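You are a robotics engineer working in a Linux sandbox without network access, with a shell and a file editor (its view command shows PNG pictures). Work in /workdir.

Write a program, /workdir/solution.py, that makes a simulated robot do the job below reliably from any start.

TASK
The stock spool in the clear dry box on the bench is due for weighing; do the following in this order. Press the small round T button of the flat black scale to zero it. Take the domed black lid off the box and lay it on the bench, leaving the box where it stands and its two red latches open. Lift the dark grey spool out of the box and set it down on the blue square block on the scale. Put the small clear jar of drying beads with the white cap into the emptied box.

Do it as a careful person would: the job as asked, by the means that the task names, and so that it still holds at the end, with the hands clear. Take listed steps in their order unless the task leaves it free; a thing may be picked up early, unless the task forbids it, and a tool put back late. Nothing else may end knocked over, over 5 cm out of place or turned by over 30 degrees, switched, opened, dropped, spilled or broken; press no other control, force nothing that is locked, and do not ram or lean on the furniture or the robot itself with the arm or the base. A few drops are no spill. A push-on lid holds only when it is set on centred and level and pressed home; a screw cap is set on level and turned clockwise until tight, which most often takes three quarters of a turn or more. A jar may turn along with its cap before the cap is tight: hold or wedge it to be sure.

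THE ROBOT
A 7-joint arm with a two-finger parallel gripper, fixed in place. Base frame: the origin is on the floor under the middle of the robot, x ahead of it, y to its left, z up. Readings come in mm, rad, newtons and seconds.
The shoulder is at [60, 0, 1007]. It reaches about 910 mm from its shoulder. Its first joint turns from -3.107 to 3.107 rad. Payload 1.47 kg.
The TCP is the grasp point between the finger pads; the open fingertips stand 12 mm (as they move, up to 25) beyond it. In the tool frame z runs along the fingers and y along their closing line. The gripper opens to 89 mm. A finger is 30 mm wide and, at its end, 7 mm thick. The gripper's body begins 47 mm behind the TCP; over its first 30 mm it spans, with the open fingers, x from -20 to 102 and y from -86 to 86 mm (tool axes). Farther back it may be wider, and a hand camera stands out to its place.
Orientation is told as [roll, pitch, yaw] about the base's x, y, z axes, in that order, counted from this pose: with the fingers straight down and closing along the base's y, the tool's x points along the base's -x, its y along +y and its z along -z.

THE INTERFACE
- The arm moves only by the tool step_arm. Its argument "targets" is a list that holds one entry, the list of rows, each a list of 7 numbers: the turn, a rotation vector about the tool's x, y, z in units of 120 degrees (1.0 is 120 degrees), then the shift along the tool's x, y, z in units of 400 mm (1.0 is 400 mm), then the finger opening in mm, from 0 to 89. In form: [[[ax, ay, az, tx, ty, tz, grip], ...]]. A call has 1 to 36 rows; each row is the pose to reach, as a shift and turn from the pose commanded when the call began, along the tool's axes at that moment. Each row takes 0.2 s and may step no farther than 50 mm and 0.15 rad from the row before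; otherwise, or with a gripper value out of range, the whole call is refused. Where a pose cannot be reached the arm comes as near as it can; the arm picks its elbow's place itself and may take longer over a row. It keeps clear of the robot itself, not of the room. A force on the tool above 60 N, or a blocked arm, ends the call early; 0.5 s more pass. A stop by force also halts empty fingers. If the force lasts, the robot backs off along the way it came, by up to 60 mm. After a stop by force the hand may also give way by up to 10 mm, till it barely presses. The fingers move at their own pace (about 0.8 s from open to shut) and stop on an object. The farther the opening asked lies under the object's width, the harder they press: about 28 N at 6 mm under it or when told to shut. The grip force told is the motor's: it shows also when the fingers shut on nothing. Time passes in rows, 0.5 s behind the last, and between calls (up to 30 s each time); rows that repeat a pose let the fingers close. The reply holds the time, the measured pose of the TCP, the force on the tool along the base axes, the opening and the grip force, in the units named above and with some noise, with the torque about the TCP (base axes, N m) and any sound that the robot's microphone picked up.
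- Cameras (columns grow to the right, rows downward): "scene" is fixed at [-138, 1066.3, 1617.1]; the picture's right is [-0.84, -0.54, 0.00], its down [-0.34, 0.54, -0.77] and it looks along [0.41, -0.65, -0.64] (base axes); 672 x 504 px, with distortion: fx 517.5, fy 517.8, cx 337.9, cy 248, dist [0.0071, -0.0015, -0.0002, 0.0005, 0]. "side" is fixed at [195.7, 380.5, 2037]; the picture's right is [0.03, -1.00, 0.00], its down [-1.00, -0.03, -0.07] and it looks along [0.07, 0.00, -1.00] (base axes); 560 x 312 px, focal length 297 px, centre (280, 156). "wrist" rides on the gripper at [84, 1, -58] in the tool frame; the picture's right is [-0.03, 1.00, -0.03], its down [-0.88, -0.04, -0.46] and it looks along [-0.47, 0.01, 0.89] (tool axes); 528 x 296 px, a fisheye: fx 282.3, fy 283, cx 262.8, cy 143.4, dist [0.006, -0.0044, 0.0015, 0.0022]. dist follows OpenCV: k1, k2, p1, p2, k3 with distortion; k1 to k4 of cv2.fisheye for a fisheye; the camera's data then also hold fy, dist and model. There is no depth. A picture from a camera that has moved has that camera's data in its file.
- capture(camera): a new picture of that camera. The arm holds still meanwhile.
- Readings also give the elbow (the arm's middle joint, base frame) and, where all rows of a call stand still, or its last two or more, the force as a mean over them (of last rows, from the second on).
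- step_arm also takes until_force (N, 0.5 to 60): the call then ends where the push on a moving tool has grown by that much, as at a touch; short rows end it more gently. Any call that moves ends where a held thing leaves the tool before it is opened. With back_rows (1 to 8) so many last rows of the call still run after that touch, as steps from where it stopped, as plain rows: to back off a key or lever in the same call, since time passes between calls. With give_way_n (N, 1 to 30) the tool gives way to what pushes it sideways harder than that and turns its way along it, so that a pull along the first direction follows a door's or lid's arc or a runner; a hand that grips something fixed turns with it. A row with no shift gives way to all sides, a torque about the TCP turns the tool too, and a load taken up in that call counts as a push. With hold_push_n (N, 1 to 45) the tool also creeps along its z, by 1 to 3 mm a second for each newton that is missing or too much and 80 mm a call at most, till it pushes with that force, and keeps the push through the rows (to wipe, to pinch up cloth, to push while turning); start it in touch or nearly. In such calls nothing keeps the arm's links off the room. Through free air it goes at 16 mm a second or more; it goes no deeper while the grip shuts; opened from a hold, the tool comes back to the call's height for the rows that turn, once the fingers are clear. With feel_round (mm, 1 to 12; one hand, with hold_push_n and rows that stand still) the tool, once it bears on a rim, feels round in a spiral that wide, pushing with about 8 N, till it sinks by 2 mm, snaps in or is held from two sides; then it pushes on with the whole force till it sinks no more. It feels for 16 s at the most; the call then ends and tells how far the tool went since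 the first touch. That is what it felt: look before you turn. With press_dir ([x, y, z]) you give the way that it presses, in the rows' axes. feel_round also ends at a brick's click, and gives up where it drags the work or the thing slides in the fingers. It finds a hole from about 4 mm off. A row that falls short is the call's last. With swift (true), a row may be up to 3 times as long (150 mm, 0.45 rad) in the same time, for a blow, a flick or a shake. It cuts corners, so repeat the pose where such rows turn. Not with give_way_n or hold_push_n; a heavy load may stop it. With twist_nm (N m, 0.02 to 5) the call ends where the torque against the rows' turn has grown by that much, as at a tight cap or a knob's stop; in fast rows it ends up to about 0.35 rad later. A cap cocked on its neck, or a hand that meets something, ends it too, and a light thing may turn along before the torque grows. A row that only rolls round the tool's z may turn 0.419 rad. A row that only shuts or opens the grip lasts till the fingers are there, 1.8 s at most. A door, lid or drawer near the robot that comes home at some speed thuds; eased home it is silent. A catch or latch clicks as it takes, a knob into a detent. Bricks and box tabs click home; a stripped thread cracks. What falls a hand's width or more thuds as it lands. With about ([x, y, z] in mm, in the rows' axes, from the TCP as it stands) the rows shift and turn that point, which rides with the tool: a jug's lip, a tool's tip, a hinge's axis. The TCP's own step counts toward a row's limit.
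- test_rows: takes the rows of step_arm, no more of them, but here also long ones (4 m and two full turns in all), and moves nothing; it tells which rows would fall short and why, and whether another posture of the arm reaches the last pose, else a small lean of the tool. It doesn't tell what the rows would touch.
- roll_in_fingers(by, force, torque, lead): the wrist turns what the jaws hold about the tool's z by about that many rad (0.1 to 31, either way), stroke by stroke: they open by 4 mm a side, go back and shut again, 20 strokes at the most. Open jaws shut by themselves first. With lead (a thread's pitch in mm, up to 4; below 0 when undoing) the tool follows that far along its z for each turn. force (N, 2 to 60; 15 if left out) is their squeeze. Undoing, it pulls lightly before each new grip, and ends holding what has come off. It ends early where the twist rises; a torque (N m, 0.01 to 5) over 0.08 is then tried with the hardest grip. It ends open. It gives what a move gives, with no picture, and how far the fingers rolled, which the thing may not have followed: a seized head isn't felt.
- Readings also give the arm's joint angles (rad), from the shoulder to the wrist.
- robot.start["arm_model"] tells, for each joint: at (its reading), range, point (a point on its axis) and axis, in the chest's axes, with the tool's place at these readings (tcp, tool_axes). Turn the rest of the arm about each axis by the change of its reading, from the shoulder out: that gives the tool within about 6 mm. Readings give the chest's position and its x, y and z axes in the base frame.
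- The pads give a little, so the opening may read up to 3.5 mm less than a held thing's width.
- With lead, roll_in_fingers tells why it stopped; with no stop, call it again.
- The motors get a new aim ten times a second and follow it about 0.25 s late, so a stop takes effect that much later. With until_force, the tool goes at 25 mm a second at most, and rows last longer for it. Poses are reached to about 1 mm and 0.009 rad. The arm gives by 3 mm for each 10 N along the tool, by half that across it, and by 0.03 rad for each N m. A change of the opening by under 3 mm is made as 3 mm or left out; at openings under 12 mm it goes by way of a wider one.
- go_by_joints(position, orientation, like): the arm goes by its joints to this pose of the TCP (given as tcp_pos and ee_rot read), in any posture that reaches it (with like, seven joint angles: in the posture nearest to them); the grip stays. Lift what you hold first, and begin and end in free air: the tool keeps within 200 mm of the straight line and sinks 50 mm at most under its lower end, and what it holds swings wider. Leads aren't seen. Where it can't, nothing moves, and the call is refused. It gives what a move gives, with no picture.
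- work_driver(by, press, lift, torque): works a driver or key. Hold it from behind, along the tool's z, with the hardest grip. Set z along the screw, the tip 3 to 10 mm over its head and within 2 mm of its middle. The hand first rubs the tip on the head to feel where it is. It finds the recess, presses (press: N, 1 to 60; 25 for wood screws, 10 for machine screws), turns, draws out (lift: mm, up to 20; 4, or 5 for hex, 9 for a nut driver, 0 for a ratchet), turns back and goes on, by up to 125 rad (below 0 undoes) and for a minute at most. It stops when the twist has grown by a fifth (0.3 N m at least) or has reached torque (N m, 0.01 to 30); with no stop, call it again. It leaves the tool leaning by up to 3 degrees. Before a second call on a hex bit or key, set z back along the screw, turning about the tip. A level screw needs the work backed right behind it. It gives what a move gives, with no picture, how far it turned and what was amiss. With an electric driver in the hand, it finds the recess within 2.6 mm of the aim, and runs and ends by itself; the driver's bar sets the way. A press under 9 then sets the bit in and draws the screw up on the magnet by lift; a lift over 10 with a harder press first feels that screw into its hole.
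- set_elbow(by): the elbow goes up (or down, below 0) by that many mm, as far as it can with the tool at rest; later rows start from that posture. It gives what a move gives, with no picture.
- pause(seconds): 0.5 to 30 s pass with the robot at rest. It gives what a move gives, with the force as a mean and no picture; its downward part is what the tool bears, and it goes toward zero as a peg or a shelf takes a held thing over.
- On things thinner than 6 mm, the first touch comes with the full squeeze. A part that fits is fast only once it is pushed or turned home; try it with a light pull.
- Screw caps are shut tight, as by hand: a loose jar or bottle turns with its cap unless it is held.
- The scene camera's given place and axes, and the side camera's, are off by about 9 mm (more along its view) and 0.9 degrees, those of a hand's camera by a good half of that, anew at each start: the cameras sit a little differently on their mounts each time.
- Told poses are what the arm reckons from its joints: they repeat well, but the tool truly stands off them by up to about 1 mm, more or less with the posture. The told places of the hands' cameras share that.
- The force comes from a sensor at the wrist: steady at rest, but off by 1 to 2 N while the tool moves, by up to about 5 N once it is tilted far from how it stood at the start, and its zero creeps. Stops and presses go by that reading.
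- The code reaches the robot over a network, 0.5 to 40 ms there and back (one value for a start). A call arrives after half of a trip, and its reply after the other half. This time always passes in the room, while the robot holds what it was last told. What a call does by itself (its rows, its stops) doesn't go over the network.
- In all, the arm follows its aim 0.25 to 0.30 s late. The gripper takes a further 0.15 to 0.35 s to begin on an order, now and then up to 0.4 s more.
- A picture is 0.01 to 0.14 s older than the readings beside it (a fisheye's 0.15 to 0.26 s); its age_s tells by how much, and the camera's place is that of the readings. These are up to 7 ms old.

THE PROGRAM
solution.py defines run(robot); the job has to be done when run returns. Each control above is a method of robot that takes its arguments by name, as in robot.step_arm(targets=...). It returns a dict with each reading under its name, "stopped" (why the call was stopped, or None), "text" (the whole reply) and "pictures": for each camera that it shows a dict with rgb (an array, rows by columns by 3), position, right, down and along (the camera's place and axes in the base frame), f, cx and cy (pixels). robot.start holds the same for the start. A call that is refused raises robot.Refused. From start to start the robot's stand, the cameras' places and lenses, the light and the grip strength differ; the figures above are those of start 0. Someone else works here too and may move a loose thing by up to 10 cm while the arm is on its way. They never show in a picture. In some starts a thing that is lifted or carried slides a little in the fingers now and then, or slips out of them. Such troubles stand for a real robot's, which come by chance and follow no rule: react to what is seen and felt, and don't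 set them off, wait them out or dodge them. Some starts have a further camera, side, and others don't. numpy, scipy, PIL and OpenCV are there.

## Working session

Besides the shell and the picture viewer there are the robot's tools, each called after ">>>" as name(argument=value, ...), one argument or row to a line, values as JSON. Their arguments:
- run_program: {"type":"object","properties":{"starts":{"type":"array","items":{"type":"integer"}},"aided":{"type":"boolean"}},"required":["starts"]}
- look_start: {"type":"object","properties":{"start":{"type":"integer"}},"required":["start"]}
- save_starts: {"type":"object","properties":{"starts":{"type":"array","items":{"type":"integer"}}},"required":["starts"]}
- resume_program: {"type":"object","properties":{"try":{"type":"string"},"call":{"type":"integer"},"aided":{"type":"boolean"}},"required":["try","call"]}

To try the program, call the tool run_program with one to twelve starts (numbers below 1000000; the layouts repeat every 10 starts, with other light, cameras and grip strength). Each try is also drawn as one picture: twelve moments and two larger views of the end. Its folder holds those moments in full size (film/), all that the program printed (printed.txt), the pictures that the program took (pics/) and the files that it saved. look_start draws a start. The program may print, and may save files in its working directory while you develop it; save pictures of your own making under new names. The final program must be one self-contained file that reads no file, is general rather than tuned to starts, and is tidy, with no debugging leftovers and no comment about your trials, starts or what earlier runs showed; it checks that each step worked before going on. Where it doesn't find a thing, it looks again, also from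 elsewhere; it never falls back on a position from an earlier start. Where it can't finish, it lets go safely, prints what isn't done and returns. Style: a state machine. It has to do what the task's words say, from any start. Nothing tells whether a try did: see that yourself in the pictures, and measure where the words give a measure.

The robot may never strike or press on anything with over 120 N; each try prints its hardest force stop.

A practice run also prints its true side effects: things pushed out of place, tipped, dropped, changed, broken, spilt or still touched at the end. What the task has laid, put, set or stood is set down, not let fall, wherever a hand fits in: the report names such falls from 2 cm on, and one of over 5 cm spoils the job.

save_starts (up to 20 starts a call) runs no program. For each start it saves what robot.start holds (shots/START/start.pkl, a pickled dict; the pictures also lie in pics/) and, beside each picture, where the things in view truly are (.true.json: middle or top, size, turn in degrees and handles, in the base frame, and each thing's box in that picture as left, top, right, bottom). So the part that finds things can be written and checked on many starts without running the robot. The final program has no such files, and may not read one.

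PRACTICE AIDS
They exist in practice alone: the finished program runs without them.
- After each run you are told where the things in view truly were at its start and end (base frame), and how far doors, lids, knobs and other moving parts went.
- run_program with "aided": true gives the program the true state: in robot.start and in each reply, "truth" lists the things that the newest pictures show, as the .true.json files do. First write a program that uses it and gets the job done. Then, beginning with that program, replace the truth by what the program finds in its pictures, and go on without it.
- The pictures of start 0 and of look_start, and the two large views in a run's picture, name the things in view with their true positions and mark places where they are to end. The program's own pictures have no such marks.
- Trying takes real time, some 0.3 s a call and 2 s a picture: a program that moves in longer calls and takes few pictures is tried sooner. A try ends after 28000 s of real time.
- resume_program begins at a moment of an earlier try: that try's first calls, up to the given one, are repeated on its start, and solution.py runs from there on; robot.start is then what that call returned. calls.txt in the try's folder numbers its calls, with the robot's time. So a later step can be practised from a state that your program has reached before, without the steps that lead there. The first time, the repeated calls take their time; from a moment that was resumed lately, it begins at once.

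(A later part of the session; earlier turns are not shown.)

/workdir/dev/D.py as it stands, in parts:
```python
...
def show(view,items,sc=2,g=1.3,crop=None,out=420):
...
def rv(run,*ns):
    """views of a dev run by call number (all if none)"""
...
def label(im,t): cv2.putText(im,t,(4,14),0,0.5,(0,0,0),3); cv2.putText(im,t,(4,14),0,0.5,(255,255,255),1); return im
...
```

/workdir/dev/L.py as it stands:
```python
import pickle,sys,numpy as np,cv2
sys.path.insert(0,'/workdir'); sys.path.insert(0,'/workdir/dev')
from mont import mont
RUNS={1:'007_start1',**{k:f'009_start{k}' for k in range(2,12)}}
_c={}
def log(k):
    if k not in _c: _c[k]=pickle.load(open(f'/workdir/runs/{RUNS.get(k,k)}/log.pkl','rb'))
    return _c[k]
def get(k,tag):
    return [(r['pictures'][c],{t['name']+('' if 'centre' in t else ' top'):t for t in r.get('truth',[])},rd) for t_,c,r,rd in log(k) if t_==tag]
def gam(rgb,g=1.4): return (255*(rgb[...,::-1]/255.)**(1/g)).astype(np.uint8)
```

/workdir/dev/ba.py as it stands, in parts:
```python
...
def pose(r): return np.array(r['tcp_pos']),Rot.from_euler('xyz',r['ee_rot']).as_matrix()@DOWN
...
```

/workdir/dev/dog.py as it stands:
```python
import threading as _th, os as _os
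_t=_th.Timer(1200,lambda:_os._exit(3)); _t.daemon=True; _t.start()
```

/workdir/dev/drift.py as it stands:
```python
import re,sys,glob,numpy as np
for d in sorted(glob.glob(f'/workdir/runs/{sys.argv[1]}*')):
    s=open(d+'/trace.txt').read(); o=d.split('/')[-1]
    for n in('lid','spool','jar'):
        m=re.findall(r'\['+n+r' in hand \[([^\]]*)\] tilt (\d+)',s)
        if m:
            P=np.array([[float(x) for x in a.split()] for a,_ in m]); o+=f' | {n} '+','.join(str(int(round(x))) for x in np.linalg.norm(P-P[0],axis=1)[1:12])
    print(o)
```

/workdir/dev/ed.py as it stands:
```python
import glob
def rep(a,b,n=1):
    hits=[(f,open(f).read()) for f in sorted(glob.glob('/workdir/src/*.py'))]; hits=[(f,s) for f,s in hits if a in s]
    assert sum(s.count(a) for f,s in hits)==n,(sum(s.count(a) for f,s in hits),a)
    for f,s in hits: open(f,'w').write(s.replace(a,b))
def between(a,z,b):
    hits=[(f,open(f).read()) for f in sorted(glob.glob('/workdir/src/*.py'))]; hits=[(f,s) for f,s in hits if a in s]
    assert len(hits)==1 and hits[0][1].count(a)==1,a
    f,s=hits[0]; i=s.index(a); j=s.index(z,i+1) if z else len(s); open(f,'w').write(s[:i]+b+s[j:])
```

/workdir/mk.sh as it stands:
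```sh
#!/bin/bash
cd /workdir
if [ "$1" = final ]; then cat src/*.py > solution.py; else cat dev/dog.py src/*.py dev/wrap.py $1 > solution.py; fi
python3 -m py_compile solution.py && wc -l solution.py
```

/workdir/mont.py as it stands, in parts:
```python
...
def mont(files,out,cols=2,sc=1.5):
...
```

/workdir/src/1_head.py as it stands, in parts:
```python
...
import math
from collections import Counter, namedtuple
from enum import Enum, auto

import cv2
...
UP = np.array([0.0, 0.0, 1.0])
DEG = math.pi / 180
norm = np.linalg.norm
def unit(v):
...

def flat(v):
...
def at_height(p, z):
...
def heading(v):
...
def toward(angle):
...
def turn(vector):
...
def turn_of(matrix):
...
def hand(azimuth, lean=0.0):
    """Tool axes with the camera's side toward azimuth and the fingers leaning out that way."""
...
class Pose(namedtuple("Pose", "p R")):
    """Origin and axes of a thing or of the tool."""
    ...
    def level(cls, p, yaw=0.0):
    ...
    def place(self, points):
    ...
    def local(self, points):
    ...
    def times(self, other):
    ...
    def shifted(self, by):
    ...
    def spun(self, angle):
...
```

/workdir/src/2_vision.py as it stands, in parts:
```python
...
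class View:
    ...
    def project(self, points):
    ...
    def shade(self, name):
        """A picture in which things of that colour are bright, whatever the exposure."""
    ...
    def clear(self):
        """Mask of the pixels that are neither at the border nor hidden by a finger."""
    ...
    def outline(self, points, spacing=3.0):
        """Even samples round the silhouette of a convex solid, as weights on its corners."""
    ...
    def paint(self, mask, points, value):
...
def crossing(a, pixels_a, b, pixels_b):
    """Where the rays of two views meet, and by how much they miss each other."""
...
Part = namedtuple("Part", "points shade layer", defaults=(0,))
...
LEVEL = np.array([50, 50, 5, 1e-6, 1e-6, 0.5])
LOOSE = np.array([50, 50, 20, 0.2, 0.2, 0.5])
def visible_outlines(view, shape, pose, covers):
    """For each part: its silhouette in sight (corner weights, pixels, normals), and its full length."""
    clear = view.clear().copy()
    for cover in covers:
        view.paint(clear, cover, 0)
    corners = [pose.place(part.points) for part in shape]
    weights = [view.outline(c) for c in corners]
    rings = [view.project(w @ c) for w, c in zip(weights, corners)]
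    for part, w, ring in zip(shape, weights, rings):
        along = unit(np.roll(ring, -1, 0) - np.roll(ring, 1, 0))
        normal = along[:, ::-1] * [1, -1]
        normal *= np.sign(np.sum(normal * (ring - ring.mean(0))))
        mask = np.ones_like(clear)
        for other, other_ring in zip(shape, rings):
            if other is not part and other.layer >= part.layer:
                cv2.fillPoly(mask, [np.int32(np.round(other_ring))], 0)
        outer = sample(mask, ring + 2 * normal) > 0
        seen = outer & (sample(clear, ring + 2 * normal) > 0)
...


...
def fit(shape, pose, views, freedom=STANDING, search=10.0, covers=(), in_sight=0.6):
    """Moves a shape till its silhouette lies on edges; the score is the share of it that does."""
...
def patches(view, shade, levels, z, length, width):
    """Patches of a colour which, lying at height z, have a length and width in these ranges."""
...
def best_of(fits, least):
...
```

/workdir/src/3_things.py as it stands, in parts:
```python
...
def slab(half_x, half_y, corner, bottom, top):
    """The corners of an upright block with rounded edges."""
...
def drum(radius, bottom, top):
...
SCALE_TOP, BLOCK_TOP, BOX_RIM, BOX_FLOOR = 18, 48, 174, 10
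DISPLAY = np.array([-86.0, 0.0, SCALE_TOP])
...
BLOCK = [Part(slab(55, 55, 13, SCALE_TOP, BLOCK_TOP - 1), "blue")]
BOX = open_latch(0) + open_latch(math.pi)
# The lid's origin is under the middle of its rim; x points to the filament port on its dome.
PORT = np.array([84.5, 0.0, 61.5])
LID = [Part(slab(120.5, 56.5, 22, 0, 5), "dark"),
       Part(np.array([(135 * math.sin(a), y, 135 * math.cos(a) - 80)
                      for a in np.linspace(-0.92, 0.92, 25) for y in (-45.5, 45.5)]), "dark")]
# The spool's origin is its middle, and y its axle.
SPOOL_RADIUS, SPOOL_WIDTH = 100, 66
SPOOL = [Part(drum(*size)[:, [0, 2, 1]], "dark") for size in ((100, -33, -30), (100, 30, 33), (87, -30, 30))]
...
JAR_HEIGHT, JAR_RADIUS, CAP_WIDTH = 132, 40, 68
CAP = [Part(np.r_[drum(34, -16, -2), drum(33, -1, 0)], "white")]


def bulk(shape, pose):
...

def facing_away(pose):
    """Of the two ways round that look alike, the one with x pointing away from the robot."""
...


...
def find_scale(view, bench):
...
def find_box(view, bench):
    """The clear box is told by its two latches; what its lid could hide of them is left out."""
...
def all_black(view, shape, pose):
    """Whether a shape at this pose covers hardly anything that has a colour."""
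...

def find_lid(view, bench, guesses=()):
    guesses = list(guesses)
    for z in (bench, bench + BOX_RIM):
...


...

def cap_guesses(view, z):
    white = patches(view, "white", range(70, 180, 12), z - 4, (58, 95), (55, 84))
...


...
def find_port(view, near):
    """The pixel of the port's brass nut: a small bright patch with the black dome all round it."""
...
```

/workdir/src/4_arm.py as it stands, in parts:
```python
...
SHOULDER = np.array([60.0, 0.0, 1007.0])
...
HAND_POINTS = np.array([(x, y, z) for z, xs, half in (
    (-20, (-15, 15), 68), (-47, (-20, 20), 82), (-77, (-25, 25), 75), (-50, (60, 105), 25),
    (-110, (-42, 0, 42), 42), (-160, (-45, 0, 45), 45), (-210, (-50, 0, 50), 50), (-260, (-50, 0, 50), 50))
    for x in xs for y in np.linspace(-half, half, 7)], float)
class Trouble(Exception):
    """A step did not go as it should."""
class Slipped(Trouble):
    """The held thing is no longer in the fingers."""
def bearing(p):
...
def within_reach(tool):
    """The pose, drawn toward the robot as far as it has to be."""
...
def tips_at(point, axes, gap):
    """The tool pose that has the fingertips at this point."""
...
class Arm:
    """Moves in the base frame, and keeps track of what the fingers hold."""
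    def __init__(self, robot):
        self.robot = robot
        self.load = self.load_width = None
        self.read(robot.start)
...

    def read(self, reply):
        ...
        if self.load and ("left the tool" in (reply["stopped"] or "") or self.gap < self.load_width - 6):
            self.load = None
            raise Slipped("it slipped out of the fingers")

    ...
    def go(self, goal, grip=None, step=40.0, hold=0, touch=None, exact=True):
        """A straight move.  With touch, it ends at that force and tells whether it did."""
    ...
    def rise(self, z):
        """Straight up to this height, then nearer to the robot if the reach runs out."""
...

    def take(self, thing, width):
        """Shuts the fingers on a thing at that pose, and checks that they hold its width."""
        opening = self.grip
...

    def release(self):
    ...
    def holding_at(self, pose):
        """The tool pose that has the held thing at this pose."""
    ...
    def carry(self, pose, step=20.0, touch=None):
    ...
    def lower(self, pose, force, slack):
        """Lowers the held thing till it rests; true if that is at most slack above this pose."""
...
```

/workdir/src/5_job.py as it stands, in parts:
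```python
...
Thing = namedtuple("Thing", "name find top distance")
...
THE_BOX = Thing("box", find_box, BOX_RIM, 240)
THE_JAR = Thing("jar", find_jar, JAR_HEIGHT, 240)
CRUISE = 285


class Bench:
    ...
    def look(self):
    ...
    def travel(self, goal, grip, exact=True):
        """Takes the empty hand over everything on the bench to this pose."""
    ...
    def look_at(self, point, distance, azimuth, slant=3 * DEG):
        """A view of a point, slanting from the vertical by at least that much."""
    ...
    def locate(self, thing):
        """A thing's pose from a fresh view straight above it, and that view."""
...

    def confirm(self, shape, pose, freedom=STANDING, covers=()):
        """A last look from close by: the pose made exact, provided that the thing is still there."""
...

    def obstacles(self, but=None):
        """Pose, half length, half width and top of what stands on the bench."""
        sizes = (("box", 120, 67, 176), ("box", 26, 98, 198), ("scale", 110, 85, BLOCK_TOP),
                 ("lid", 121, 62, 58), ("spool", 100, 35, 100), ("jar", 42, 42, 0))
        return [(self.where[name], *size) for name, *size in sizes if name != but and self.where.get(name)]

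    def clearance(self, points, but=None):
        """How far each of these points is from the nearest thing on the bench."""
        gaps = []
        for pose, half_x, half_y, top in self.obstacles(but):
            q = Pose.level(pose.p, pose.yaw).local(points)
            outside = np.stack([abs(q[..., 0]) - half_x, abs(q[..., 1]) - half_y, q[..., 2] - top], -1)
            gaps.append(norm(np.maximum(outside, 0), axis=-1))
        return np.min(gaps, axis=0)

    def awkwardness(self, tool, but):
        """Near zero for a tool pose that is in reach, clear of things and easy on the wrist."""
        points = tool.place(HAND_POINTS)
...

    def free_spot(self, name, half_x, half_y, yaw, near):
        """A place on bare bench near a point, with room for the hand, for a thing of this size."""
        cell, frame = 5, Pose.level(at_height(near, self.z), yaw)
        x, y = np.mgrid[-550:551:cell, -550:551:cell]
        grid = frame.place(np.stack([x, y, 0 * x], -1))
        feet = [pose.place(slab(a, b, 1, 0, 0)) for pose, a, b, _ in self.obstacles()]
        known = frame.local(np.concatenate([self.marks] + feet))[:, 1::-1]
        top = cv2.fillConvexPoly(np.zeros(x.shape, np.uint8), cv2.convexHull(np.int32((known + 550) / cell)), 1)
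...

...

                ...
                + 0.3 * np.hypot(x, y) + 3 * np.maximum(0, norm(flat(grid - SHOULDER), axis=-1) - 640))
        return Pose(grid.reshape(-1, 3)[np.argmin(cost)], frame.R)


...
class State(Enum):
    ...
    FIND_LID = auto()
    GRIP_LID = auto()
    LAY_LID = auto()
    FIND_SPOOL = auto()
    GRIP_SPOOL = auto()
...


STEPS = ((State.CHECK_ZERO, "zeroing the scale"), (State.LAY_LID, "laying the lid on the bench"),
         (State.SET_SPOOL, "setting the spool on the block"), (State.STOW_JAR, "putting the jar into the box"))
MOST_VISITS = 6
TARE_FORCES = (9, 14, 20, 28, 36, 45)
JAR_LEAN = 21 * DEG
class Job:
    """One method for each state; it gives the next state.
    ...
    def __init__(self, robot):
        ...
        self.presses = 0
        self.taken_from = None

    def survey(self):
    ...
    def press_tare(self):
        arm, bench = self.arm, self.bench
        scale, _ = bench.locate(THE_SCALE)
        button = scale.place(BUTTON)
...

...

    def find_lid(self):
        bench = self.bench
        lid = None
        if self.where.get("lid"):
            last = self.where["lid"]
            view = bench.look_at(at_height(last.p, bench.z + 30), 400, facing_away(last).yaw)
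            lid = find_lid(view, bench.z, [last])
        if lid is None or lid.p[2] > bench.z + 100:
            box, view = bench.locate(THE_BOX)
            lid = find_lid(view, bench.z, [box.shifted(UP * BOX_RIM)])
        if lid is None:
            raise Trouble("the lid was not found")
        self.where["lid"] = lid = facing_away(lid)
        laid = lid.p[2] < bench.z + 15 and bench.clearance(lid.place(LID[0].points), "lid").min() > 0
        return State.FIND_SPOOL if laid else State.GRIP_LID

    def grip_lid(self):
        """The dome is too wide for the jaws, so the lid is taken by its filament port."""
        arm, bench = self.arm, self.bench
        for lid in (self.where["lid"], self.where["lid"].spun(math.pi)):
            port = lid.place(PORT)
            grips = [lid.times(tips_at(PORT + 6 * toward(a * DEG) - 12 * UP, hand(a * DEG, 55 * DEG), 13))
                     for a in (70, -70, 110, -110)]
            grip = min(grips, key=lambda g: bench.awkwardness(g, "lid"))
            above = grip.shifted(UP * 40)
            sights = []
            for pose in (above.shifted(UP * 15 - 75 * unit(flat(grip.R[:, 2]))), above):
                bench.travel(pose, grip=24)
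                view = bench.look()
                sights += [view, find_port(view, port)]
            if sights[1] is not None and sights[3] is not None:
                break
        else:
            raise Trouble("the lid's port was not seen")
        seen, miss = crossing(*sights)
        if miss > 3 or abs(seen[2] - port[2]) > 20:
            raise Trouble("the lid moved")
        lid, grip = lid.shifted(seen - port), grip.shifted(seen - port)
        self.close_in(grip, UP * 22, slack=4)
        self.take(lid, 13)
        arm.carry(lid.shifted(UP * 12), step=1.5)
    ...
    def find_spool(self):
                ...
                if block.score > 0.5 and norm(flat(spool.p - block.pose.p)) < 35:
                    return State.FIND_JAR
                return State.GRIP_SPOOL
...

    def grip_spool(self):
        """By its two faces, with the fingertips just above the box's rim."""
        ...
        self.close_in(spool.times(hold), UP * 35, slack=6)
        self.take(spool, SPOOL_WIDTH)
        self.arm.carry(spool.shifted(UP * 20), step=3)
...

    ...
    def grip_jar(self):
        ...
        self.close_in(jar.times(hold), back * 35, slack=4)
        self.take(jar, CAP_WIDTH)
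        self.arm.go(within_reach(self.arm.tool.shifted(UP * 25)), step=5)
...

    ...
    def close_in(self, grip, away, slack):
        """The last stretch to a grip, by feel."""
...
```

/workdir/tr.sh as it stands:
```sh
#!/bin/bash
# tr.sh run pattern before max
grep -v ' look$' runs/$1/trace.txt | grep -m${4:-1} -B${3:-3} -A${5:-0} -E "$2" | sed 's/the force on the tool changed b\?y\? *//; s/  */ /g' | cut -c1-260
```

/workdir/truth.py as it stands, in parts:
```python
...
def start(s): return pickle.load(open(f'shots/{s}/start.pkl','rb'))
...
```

```bash
cd /workdir && grep -H -E ' u(9|14|20) ' runs/016_*/trace.txt | sed 's/runs.016_//; s/.trace.txt//; s/  */ /g' | cut -c1-150; cat > dev/t2.py <<'E'
import sys; sys.path.insert(0,'dev')
from D import *
ims=[]
for k in (18,20,23):
    a=rv(f'016_start{k}','press_tare')[0]; sc=find_scale(a,a.z)
    for v in (rv(f'016_start{k}','press_tare')[1],rv(f'016_start{k}','check_zero')[-1]):
        ims.append(label(show(v,[],crop=(sc.place(DISPLAY),55),out=176),f'{k} {v.tag}'))
top=np.hstack(ims)
vs=rv('016_start15','aftermath')+rv('016_start20','find_lid')[:1]
b=[label(gam(v.rgb,1.2).copy(),v.tag) for v in vs]
cv2.imwrite('v/m.png',np.vstack([top,np.hstack(b[:2]),np.hstack(b[2:])])[...,::-1])
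print([v.tag for v in rv('016_start20','find_lid')])
E
python3 dev/t2.py; ./tr.sh 016_start15 TROUBLE 6 1 2;  ./tr.sh 016_start20 TROUBLE 6 1 2
```

```text
start12: 38 51.6 [589 101 898] st 481 F [-0.7, -0.7, 3.2] g 0.0 u9 row 14: the force on the tool changed b click 
start13: 38 51.9 [597 102 890] st 487 F [-0.2, 0.1, 2.3] g 0.0 u9 row 15: the force on the tool changed b click 
start14: 38 52.6 [581 160 885] st 485 F [-1.3, -0.6, 3.0] g 0.0 u9 row 15: the force on the tool changed b click 
start15: 39 53.0 [629 50 889] st 511 F [-0.3, -0.1, 2.0] g 0.0 u9 row 15: the force on the tool changed b click 
start16: 38 51.1 [641 185 899] st 551 F [-0.2, 0.0, 2.4] g 0.0 u9 row 15: the force on the tool changed b click 
start17: 40 56.7 [634 169 900] st 541 F [-1.1, -0.5, 3.0] g 0.0 u9 row 15: the force on the tool changed b click 
start18: 35 46.1 [546 224 904] st 482 F [-1.0, -0.2, 1.7] g 0.0 u9 row 14: the force on the tool changed b 
start18: 53 74.4 [546 224 904] st 481 F [-1.1, -0.8, 2.9] g 0.0 u14 row 16: the force on the tool changed b click 
start19: 38 52.8 [592 131 892] st 489 F [-0.7, -0.1, 3.0] g 0.0 u9 row 13: the force on the tool changed b click 
start20: 39 51.6 [568 154 898] st 475 F [-0.9, -0.3, 3.5] g 0.0 u9 row 15: the force on the tool changed b click 
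start21: 35 45.0 [545 60 892] st 435 F [-0.5, 0.4, 3.0] g 0.0 u9 row 15: the force on the tool changed b click 
start22: 39 54.7 [587 100 899] st 480 F [-0.9, -1.0, 2.8] g 0.0 u9 row 14: the force on the tool changed b click 
start23: 39 54.0 [597 103 890] st 488 F [-0.5, -0.2, 2.5] g 0.0 u9 row 14: the force on the tool changed b click 
['find_lid:51', 'find_lid:54', 'find_lid:75']
 58 77.0 [ 434 558 1106] st 553 F [-0.7, 0.5, -1.1] g 24.4 
 59 79.1 [ 435 557 1085] st 544 F [-1.0, 0.6, -1.1] g 24.4 u3 
 60 81.0 [ 435 557 1085] st 545 F [-1.2, 0.3, -1.0] g 12.7 
 61 83.4 [ 435 558 1098] st 550 F [-0.9, 0.2, -2.5] g 12.7 pop [lid in hand [-39. -79. 14.] tilt 3]
STATE lay_lid
 62 85.0 [ 435 557 1142] st 565 F [-0.7, 0.5, -1.3] g 0.0 row 5: the held thing left the tool; th [lid in hand [-80. -73. 50.] tilt 0]
TROUBLE lay_lid Slipped('it slipped out of the fingers')
 63 85.8 [ 435 557 1164] st 576 F [-0.8, 0.6, -1.3] g 0.0 
 64 88.0 [ 402 496 1215] st 564 F [-0.4, 0.8, -0.2] g 88.8 
 45 61.0 [ 406 342 1210] st 531 F [0.2, -0.1, 0.0] g 88.7 
 46 62.8 [ 190 418 1283] st 480 F [0.0, 0.0, 0.2] g 88.7 
 47 63.8 [ 192 420 1281] st 479 F [-0.1, 0.0, 0.1] g 88.7 
 48 65.8 [ 192 420 1281] st 478 F [-0.1, 0.1, 0.1] g 88.7 
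 49 67.4 [ 198 546 1164] st 499 F [-0.1, -0.1, 0.6] g 88.7 
 50 68.4 [ 197 546 1162] st 497 F [0.3, 0.1, 0.1] g 88.7 
TROUBLE find_lid Trouble('the lid was not found')
STATE find_lid
 52 69.7 [ 198 547 1163] st 496 F [0.1, -0.1, 0.1] g 88.7 
```

View /workdir/v/m.png

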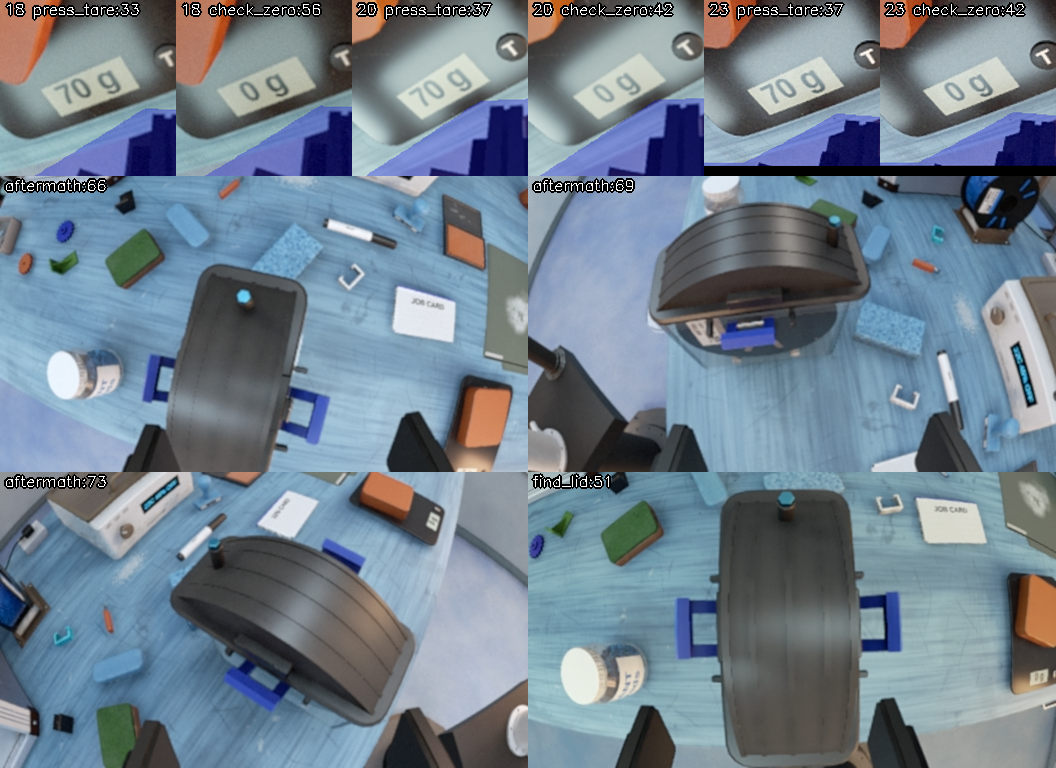

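```bash
cd /workdir; grep -H -o -E '<(jar|scale|block|box) moved \[[^]]*\]' runs/01[56]_*/trace.txt | awk -F'[][]' '{split($2,a," "); if (a[1]*a[1]+a[2]*a[2]>150) print}' | sed 's/runs.//; s/.trace.txt//'; cat > dev/t2.py <<'E'
import sys; sys.path.insert(0,'dev')
from D import *
for k in range(12,24):
    o=[]
    for v in rv(f'016_start{k}','find_lid'):
        t=v.T['rear dry box lid']; g=Pose.level(np.array(t['centre'])-UP*29.5,heading(v.tool.R[:,1])+math.pi/2)
        f=fit(LID, fit(LID, g, [v], LEVEL, 20).pose, [v], LOOSE, in_sight=0.9)
        mask=np.zeros_like(v.clear())
        for part in LID: v.paint(mask,f.pose.place(part.points),1)
        b=v.shade('blue')[(mask&v.clear())>0]
        o.append('%.2f/%.2f'%(f.score,np.mean((b>45)|(b<-35))))
    print(k,*o,end=' | ')
print(t)
E
python3 dev/t2.py; python3 dev/drift.py 016 | cut -c1-200
```

```text
015_start11:<box moved [-22.  57.   0.]
015_start9:<box moved [-9. 11.  0.]
015_start9:<box moved [-37.  38.   0.]
015_start9:<box moved [-13.  17.   0.]
12 0.70/0.02 1.00/0.03 | 13 0.73/0.01 1.00/0.02 | 14 0.73/0.03 1.00/0.05 | 15 0.79/0.01 | 16 0.75/0.03 1.00/0.05 | 17 0.71/0.01 1.00/0.02 | 18 0.79/0.01 1.00/0.01 | 19 0.79/0.02 1.00/0.02 | 20 0.68/0.01 0.71/0.01 1.00/0.01 | 21 0.71/0.01 1.00/0.01 | 22 0.86/0.01 1.00/0.01 | 23 0.85/0.01 0.99/0.01 | {'name': 'rear dry box lid', 'centre': [463.0, 375.0, 875.0], 'size': [112.0, 240.0, 57.0], 'yaw': -49.0, 'tilt': 0, 'foot_top_z': [847.0, 904.0]}
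016_start12 | lid 1,1,1,2 | spool 0,1,1,1,1 | jar 0,1,1,1,1,1,1,1
016_start13 | lid 0,1,0,2 | spool 1,0,1,0,1 | jar 1,0,0,0,1,1,1,1
016_start14 | lid 0,1,1,2 | spool 1,1,0,1,0 | jar 1,1,1,1,1,1,1,1
016_start15 | lid 55
016_start16 | lid 1,0,0,2 | spool 1,1,1,1,1 | jar 2,1,1,2,1,2,1,2
016_start17 | lid 3,5,5,5 | spool 1,1,1,1,1 | jar 1,1,1,1,0,1,1,5
016_start18 | lid 1,1,1,0 | spool 0,1,0,0,0 | jar 0,0,0,0,0,1,0,1
016_start19 | lid 1,1,0,1 | spool 1,1,1,7,7 | jar 1,2,1,2,1,1,1,1
016_start20 | lid 0,1,5,4 | spool 7,6,7,6,7 | jar 1,1,1,0,1,1,1,1
016_start21 | lid 2,1,1,1 | spool 2,1,1,1,1 | jar 1,0,1,1,1,1,1,1
016_start22 | lid 0,0,1,1 | spool 1,0,1,0,0 | jar 1,1,0,0,0,1,0,1
016_start23 | lid 1,6,5,5 | spool 1,2,2,1,1 | jar 1,1,1,0,1,2,1,1
```

```bash
cd /workdir && cp -r src /tmp/src_016 && cat > /tmp/e.py <<'E'
import sys; sys.path.insert(0,'dev')
from ed import *
rep('''from collections import Counter, namedtuple
''','''from collections import Counter, namedtuple
from contextlib import suppress
''')
rep('''def facing_away(pose):''','''def corners(shape):
    return np.concatenate([part.points for part in shape])


def resting(shape, place, yaw, roll=0):
    """The pose in which a shape, rolled about its length by so many degrees, rests on this place."""
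    axes = turn(UP * yaw) @ turn([roll * DEG, 0, 0])
    points = corners(shape) @ axes.T
    return Pose(place - at_height((points.min(0) + points.max(0)) / 2, points[:, 2].min()), axes)


def facing_away(pose):''')
rep('''    corners = [pose.place(part.points) for part in shape]
    weights = [view.outline(c) for c in corners]
    rings = [view.project(w @ c) for w, c in zip(weights, corners)]''','''    solids = [pose.place(part.points) for part in shape]
    weights = [view.outline(solid) for solid in solids]
    rings = [view.project(w @ solid) for w, solid in zip(weights, solids)]''')
rep('''CAP = [Part(np.r_[drum(34, -16, -2), drum(33, -1, 0)], "white")]
''','''CAP = [Part(np.r_[drum(34, -16, -2), drum(33, -1, 0)], "white")]
JAR = [Part(drum(JAR_RADIUS, -JAR_HEIGHT, 0), "white")]
''')
rep('''PORT = np.array([84.5, 0.0, 61.5])
''','''PORT = np.array([84.5, 0.0, 61.5])
LID_ROLLS = (0, 180, 102, -102)
''')
between('def find_lid(view','def cap_guesses','''def find_dark(shape, rolls, least, views, bench, guess):
    """A big dark thing: at the guess, or else anywhere in the views and lying in any of its ways."""
    def best(guesses, least):
        rough = sorted((fit(shape, g, views, LOOSE, 24, in_sight=0.8) for g in guesses), key=lambda f: -f.score)
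        fine = [fit(shape, f.pose, views, LOOSE, in_sight=0.8) for f in rough[:6]]
        return best_of((f for f in fine if f.pose.place(corners(shape))[:, 2].min() > bench - 10
                        and all_black(views[0], shape, f.pose)), least)

    others = (resting(shape, at_height(patch.p, z), patch.yaw, roll)
              for view in views for z in (bench, bench + BLOCK_TOP, bench + BOX_RIM)
              for patch in patches(view, "dark", (-95, -70), z + 60, (150, 340), (45, 260)) for roll in rolls)
    return best([guess], least + 0.1) or best([guess, *others], least)


def find_lid(views, bench, guess):
    return find_dark(LID, LID_ROLLS, 0.65, views, bench, guess)


def find_spool(views, bench, guess):
    return find_dark(SPOOL, (0, 90), 0.48, views, bench, guess)


''')
# arm
rep('''            self.load = None
            raise Slipped("it slipped out of the fingers")''','''            self.last_held, self.load = self.held(), None
            raise Slipped("it slipped out of the fingers")''')
rep('''self.load = self.load_width = None''','''self.load = self.load_width = self.last_held = None''')
# bench
rep('''THE_JAR = Thing("jar", find_jar, JAR_HEIGHT, 240)
''','''THE_JAR = Thing("jar", find_jar, JAR_HEIGHT, 240)
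THE_LID = Thing("lid", find_lid, 30, 400)
THE_SPOOL = Thing("spool", find_spool, 90, 370)
''')
rep('''    def confirm(self, shape''','''    def seek(self, thing):
        """The pose of a thing that may lie any way up, from two views of where it last was, and those views."""
        last = self.where[thing.name]
        side = 1 if bearing(last.p) < bearing(self.where["box"].p) + 5 * DEG else -1
        for angle, side in ((0, side), (0, -side), (-18, 1), (18, -1), (-36, 1)):
            height = np.clip(last.p[2] - 50, self.z + thing.top, self.z + 130)
            point = at_height(SHOULDER + turn(UP * angle * DEG) @ (last.p - SHOULDER), height)
            aside = self.look_at(point, thing.distance + 20, bearing(point) + side * 75 * DEG, 28 * DEG)
            views = [self.look_at(point, thing.distance, facing_away(last).yaw), aside]
            self.where["box"] = find_box(views[0], self.z) or self.where["box"]
            found = thing.find(views, self.z, last)
            if found:
                self.where[thing.name] = facing_away(found)
                return self.where[thing.name], views
        raise Trouble(f"the {thing.name} was not found")

    def confirm(self, shape''')
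between('''    def obstacles(self''','''    def awkwardness''','''    def obstacles(self, but=None):
        """What stands on the bench, as upright blocks: a level frame and two opposite corners in it."""
        solids = (("box", slab(120, 67, 1, 0, 176)), ("box", corners(BOX)), ("scale", slab(110, 85, 1, 0, BLOCK_TOP)),
                  ("lid", corners(LID)), ("spool", corners(SPOOL)), ("jar", corners(JAR)))
        for name, points in solids:
            pose = self.where.get(name)
            if pose and name != but:
                frame = Pose.level(at_height(pose.p, self.z), pose.yaw)
                points = frame.local(pose.place(points))
                yield frame, flat(points.min(0)), points.max(0)

    def clearance(self, points, but=None):
        """How far each of these points is from the nearest thing on the bench."""
        return np.min([norm(frame.local(points) - np.clip(frame.local(points), low, high), axis=-1)
                       for frame, low, high in self.obstacles(but)], axis=0)

''')
between('''    def free_spot(self''','''        x, y = np.mgrid''','''    def free_spot(self, name, shape, pose, tool):
        """A resting pose shifted to bare bench nearby, with room for the tool that holds the thing."""
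        level = Pose.level(at_height(pose.p, self.z), pose.yaw)
        points = level.local(pose.place(corners(shape)))
        half_x, half_y, _ = np.ptp(points, axis=0) / 2
        cell, frame = 5, Pose(level.place(flat(points.min(0) + points.max(0)) / 2), level.R)
''')
rep('''        feet = [pose.place(slab(a, b, 1, 0, 0)) for pose, a, b, _ in self.obstacles()]
''','''        feet = [other.place(list(itertools.product(*zip(low, high)))) for other, low, high in self.obstacles()]
''')
rep('''        return Pose(grid.reshape(-1, 3)[np.argmin(cost)], frame.R)''','''        cost, shifts = cost[::2, ::2].ravel(), (grid - frame.p)[::2, ::2].reshape(-1, 3)
        best = min(np.argsort(cost)[:1500], key=lambda k: cost[k] + 20 * self.awkwardness(tool.shifted(shifts[k]), name))
        return pose.shifted(shifts[best])''')
# job
rep('''    GRIP_LID = auto()
''','''    GRIP_LID = auto()
    GRIP_UPSET_LID = auto()
''')
rep('''        self.taken_from = None
''','''        self.taken, self.taken_from, self.set_down = None, None, set()
''')
rep('''(9, 14, 20, 28, 36, 45)''','''(11, 16, 22, 29, 37, 45)''')
between('''    def find_lid(self):''','''    def grip_spool''','''    def find_lid(self):
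        bench = self.bench
        if "lid" not in self.where:
            box, _ = bench.locate(THE_BOX)
            self.where.update(lid=box.shifted(UP * BOX_RIM), spool=box.shifted(UP * SPOOL_IN_BOX))
        lid, _ = bench.seek(THE_LID)
        points = lid.place(corners(LID))
        if "lid" in self.set_down and points[:, 2].min() < bench.z + 15 and bench.clearance(points, "lid").min() > 0:
            return State.FIND_SPOOL
        return State.GRIP_LID if lid.tilt < 55 * DEG else State.GRIP_UPSET_LID

    def grip_lid(self):
        """The dome is too wide for the jaws, so the lid is taken by its filament port."""
        def behind(grip):
            return grip.shifted(UP * 55 - 75 * unit(flat(grip.R[:, 2])))

        arm, bench = self.arm, self.bench
        for lid in (self.where["lid"], self.where["lid"].spun(math.pi)):
            port = lid.place(PORT)
            grips = [lid.times(tips_at(PORT + 9 * toward(a * DEG) - 12 * UP, hand(a * DEG, 55 * DEG), 13))
                     for a in (70, -70, 110, -110)]
            grip = min(grips, key=lambda g: bench.awkwardness(g, "lid") + bench.awkwardness(behind(g), "lid"))
            sights = []
            for pose in (behind(grip), grip.shifted(UP * 40)):
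                bench.travel(bench.lifted_clear(pose, "lid"), grip=24)
                view = bench.look()
                sights += [view, find_port(view, port)]
            if sights[1] is not None and sights[3] is not None:
                break
        else:
            raise Trouble("the lid's port was not seen")
        seen, miss = crossing(*sights)
        if miss > 3 or abs(seen[2] - port[2]) > 20:
            raise Trouble("the lid moved")
        lid, grip = lid.shifted(seen - port), grip.shifted(seen - port)
        self.close_in(grip, lid.R[:, 2] * 28, slack=4)
        self.take("lid", lid, 13)
        arm.carry(lid.shifted(UP * 12), step=1.5)
        return State.LAY_LID

    def grip_upset_lid(self):
        """A lid on its back is taken by a wall, and one on its side across its height."""
        lid = self.where["lid"]
        holds = ((180, (0, 50, 18), 13), (180, (0, -50, 18), 13), (90, (0, 30, 28), 56), (-90, (0, -30, 28), 56))
        grips = [(lid.times(tips_at(np.array(tip), turn([-roll * DEG, 0, 0]) @ hand(a, lean * DEG), width)), width)
                 for roll, tip, width in holds for a in (0, math.pi) for lean in (0, 25)]
        grip, width = min(grips, key=lambda g: self.bench.awkwardness(g[0], "lid") + 100 * max(-0.8, g[0].R[2, 2]))
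        self.bench.travel(grip.shifted(-60 * grip.R[:, 2]), grip=width + 28)
        self.close_in(grip, -35 * grip.R[:, 2], slack=6)
        self.take("lid", lid, width)
        self.arm.carry(lid.shifted(UP * 12), step=3)
        return State.LAY_LID

    def lay_lid(self):
        self.set_aside("lid", LID, LID_ROLLS)
        return State.FIND_LID

    # -- the spool

    def find_spool(self):
        bench = self.bench
        spool, views = bench.seek(THE_SPOOL)
        if "spool" in self.set_down:
            block = fit(BLOCK, self.where["block"], views[1:], covers=bulk(SPOOL, spool), in_sight=0.2)
            if block.score > 0.5 and norm(spool.p - block.pose.place(UP * (BLOCK_TOP + SPOOL_RADIUS))) < 35:
                return State.FIND_JAR
        if abs(spool.R[2, 1]) > 0.3:
            raise Trouble("the spool has fallen over")
        self.where["spool"] = facing_away(Pose.level(spool.p, heading(spool.R[:, 1]) - math.pi / 2))
        return State.GRIP_SPOOL

''')
rep('''SPOOL_RADIUS, SPOOL_WIDTH = 100, 66''','''SPOOL_RADIUS, SPOOL_WIDTH, SPOOL_IN_BOX = 100, 66, 108''')
rep('''        self.take(spool, SPOOL_WIDTH)''','''        self.take("spool", spool, SPOOL_WIDTH)''')
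rep('''        self.take(jar, CAP_WIDTH)''','''        self.take("jar", jar, CAP_WIDTH)''')
rep('''    def free_spot(self''','''    def lifted_clear(self, tool, but):
        """The tool pose, raised as far as it has to be to touch nothing."""
        poses = [tool.shifted(UP * d) for d in range(0, 300, 10)]
        return next((pose for pose in poses if self.clearance(pose.place(HAND_POINTS), but).min() > 8), poses[-1])

    def free_spot(self''')
between('''        arm, bench = self.arm, self.bench
        spot = bench.free_spot("jar"''','''        return State.FIND_JAR''','''        self.set_aside("jar", JAR, (0,))
''')
between('''    def take(self, thing, width):
        self.arm.take''',None,'''    def take(self, name, pose, width):
        self.arm.take(pose, width)
        self.taken, self.taken_from = name, pose
        self.set_down.discard(name)

    def put_down(self, name):
        self.where[name] = self.arm.held()
        self.set_down.add(name)
        self.arm.release()
        self.arm.rise(self.bench.z + CRUISE)

    def bring_over(self, spot, name):
        """Carries the held thing to just above a resting pose; high up, if anything is in the way."""
        arm, bench, begin = self.arm, self.bench, self.arm.held().p
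        way = np.linspace(at_height(begin, bench.z), at_height(spot.p, bench.z), 40)
        height = spot.p[2] + (245 if bench.clearance(way, name).min() < 5 else 45)
        for place, step in ((begin, 10), (spot.p, 20)):
            arm.go(within_reach(arm.holding_at(Pose(at_height(place, height), spot.R))), step=step)
        arm.carry(spot.shifted(UP * 45))

    def set_aside(self, name, shape, rolls):
        """Sets the held thing down on bare bench, the same way up as it is held."""
        arm, bench, held = self.arm, self.bench, self.arm.held()
        below = at_height(held.place(corners(shape)).mean(0), bench.z)
        rest = min((resting(shape, below, held.yaw, roll) for roll in rolls), key=lambda r: norm(r.R - held.R))
        spot = bench.free_spot(name, shape, rest, arm.holding_at(rest))
        self.bring_over(spot, name)
        if not arm.lower(spot, 3, slack=18):
            raise Trouble(f"the {name} did not come to rest on the bench")
        self.put_down(name)

    def after_trouble(self, state, trouble):
        """A thing that is still held is set down or carried anew; any other is looked for again."""
        if self.arm.load:
            return {"lid": State.LAY_LID, "spool": State.SET_SPOOL, "jar": State.STAGE_JAR}[self.taken]
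        if isinstance(trouble, Slipped):
            self.where[self.taken] = self.arm.last_held
        finders = (State.FIND_JAR, State.FIND_SPOOL, State.FIND_LID)
        return next((finder for finder in finders if finder.value <= state.value), state)

    def let_go(self):
        """Lowers a thing that is still held till it rests, and opens the fingers."""
        arm = self.arm
        if arm.load:
            arm.go(Pose(at_height(arm.tool.p, self.bench.z + 30), arm.tool.R), step=4, touch=5, exact=False)
            arm.release()

    def withdraw(self):
        if self.bench.z is not None:
            self.arm.rise(self.bench.z + CRUISE + 30)


def run(robot):
    job = Job(robot)
    state, visits, reason = State.SURVEY, Counter(), "its check kept failing"
    while state is not State.DONE and visits[state] < MOST_VISITS:
        visits[state] += 1
        try:
            state = getattr(job, state.name.lower())()
        except (Trouble, robot.Refused) as trouble:
            reason = str(trouble)
            state = job.after_trouble(state, trouble)
    for ending in (job.let_go, job.withdraw):
        with suppress(Trouble, robot.Refused):
            ending()
    undone = [text for last, text in STEPS if last.value >= state.value]
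    if undone:
        print(f"Not done: {', '.join(undone)} ({reason}).")
''')
E
python3 /tmp/e.py && ./mk.sh && cat > dev/t2.py <<'E'
import sys; sys.path.insert(0,'dev')
from D import *
vs=rv('016_start15','aftermath'); z=vs[0].z; t=vs[0].T['rear dry box lid']
g=Pose.level(np.array(t['centre'])+UP*30,41*DEG); t0=time.time()
p=find_lid(vs[:2],z,g); print(p and (p.place([0,0,28.5])-t['centre'],p.tilt/DEG,fit(LID,p,vs[:2],LOOSE,in_sight=.8).score),time.time()-t0)
ims=[show(v,[(LID,p)],1) for v in vs[:2]]
vs=rv('015_start9','find_lid'); print([v.tag for v in vs]); vs=[vs[1],vs[3]]; z=vs[0].z; t=vs[0].T['rear dry box lid']; print(t,vs[1].T['rear dry box lid'])
g=Pose.level(np.array(t['centre'])+UP*230,41*DEG); t0=time.time()
p=find_lid(vs[:1],z,g); print(p and (p.place([0,0,28.5])-t['centre'],p.tilt/DEG,fit(LID,p,vs[:1],LOOSE,in_sight=.8).score),time.time()-t0)
ims+=[show(v,[(LID,p)],1) for v in vs[:2]]
for k in (12,13,14,16,17):
    vs=rv(f'016_start{k}','find_spool'); a,b=vs[1],vs[2]; t=b.T['filament spool']; yaw=heading(b.tool.R[:,1])+math.pi/2
    for d in (5,150):
        t0=time.time(); p=find_spool([b,a],a.z,Pose.level(np.array(t['centre'])+d,yaw)); print(k,p and (np.round(p.p-t['centre'],1),round(p.R[2,1],3)),round(time.time()-t0,1),end=' ')
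    print()
mont(ims,'v/m.png',2,1)
E
python3 dev/t2.py
```

```text
1273 solution.py
(array([ 0.46248372, -0.45389343,  0.62258149]), 0.19029979579888415, 0.8658649043264428) 0.058193206787109375
['find_lid:45', 'find_lid:60', 'find_lid:67', 'find_lid:86', 'find_lid:89', 'find_lid:92', 'find_lid:95', 'find_lid:98', 'find_lid:101', 'find_lid:104', 'find_lid:107', 'find_lid:110', 'find_lid:113', 'find_lid:116', 'find_lid:119', 'find_lid:122', 'find_lid:125', 'find_lid:128', 'find_lid:131', 'find_lid:134', 'find_lid:137', 'find_lid:140', 'find_lid:143', 'find_lid:146', 'find_lid:149', 'find_lid:152', 'find_lid:155', 'find_lid:158', 'find_lid:161', 'find_lid:164', 'find_lid:167', 'find_lid:170', 'find_lid:173', 'find_lid:176', 'find_lid:179', 'find_lid:182', 'find_lid:185', 'find_lid:188', 'find_lid:191', 'find_lid:194', 'find_lid:197', 'find_lid:200', 'find_lid:203', 'find_lid:206', 'find_lid:209', 'find_lid:212', 'find_lid:215', 'find_lid:218', 'find_lid:221', 'find_lid:224', 'find_lid:227', 'find_lid:230', 'find_lid:233', 'find_lid:236', 'find_lid:239', 'find_lid:242', 'find_lid:245', 'find_lid:248', 'find_lid:251', 'find_lid:254', 'find_lid:257', 'find_lid:260', 'find_lid:263', 'find_lid:266', 'find_lid:269', 'find_lid:272', 'find_lid:275', 'find_lid:278', 'find_lid:281', 'find_lid:284', 'find_lid:287', 'find_lid:290', 'find_lid:293', 'find_lid:296', 'find_lid:299', 'find_lid:302', 'find_lid:305']
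{'name': 'rear dry box lid', 'centre': [415.0, 438.0, 876.0], 'size': [112.0, 240.0, 57.0], 'yaw': 115.0, 'tilt': 179, 'foot_top_z': [845.0, 908.0]} {'name': 'rear dry box lid', 'centre': [415.0, 438.0, 876.0], 'size': [112.0, 240.0, 57.0], 'yaw': 115.0, 'tilt': 179, 'foot_top_z': [845.0, 908.0]}
(array([-104.78714488,  166.44654911,   29.06112161]), 9.28183239280901, 0.7682926829268293) 0.4989187717437744
12 (array([-0.7,  0.9, -1.3]), np.float64(0.004)) 0.1 12 None 0.8 
13 (array([-0.7,  0.6, -1.9]), np.float64(0.005)) 0.1 13 None 0.7 
14 (array([-0.4, -1. , -1.7]), np.float64(0.008)) 0.1 14 None 1.0 
16 (array([-0.3,  0. , -0.7]), np.float64(-0.0)) 0.1 16 (array([401.2, -27.1, -77.6]), np.float64(0.939)) 0.9 
17 (array([-0.5,  0.8, -1. ]), np.float64(0.001)) 0.1 17 None 1.1 
```

View /workdir/v/m.png

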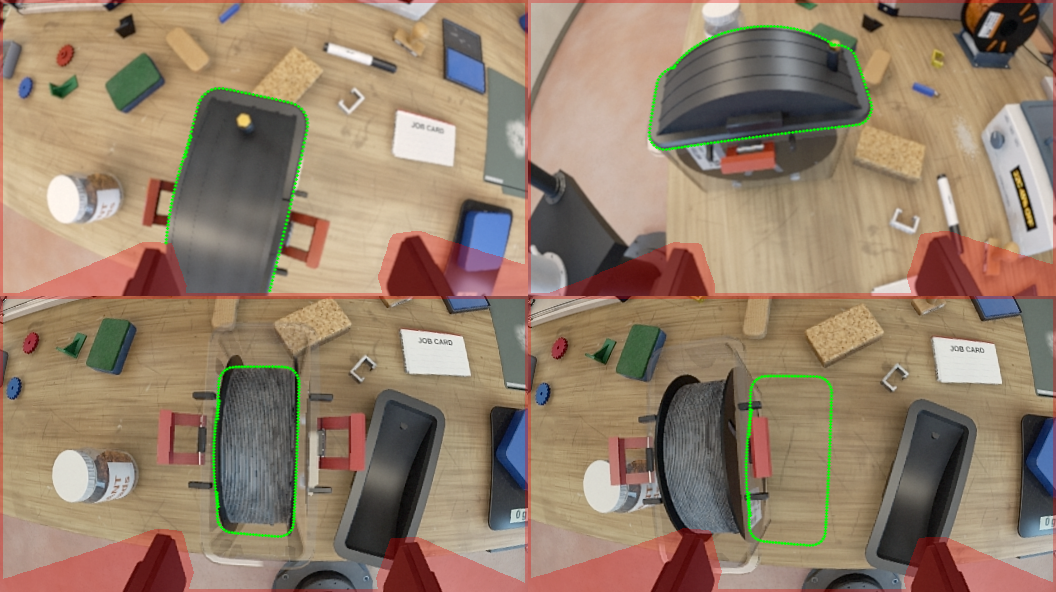

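```bash
cd /workdir && cat > dev/inj.py <<'E'

# ---- dev: my own fault injection: open the fingers somewhere along a carry
_go=Arm.go; _I={'rng':None,'left':None,'busy':False}
_SPAN={'lid':(30,330),'spool':(20,720),'jar':(15,520)}
def _go2(self,goal,grip=None,step=40.0,hold=0,touch=None,exact=True):
    job=_J[0]
    if _I['rng'] is None: _I['rng']=np.random.default_rng(int(self.robot.start['pictures']['wrist']['rgb'].sum())+_SEED)
    if self.load and not touch and _DROPS.get(job.taken,0)>0:
        if _I['left'] is None: _I['left']=_I['rng'].uniform(*_SPAN[job.taken])
        d=norm(goal.p-self.tool.p)
        if d>_I['left']:
            s=_I['left']/d; mid=Pose(self.tool.p+s*(goal.p-self.tool.p),self.tool.R@turn(s*turn_of(self.tool.R.T@goal.R)))
            _go(self,mid,grip,step,0,None,False); self.last_held,self.load=self.held(),None
            _go(self,self.tool,self.load_width+8,step,3); _DROPS[job.taken]-=1; _I['left']=None
            raise Slipped('injected')
        _I['left']-=d
    return _go(self,goal,grip,step,hold,touch,exact)
Arm.go=_go2
E
(cat dev/inj.py; echo "_SEED=0; _DROPS={'lid':1}; _SPAN['lid']=(80,290)") > /tmp/x.py; ./mk.sh /tmp/x.py
```

```text
1292 solution.py
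```

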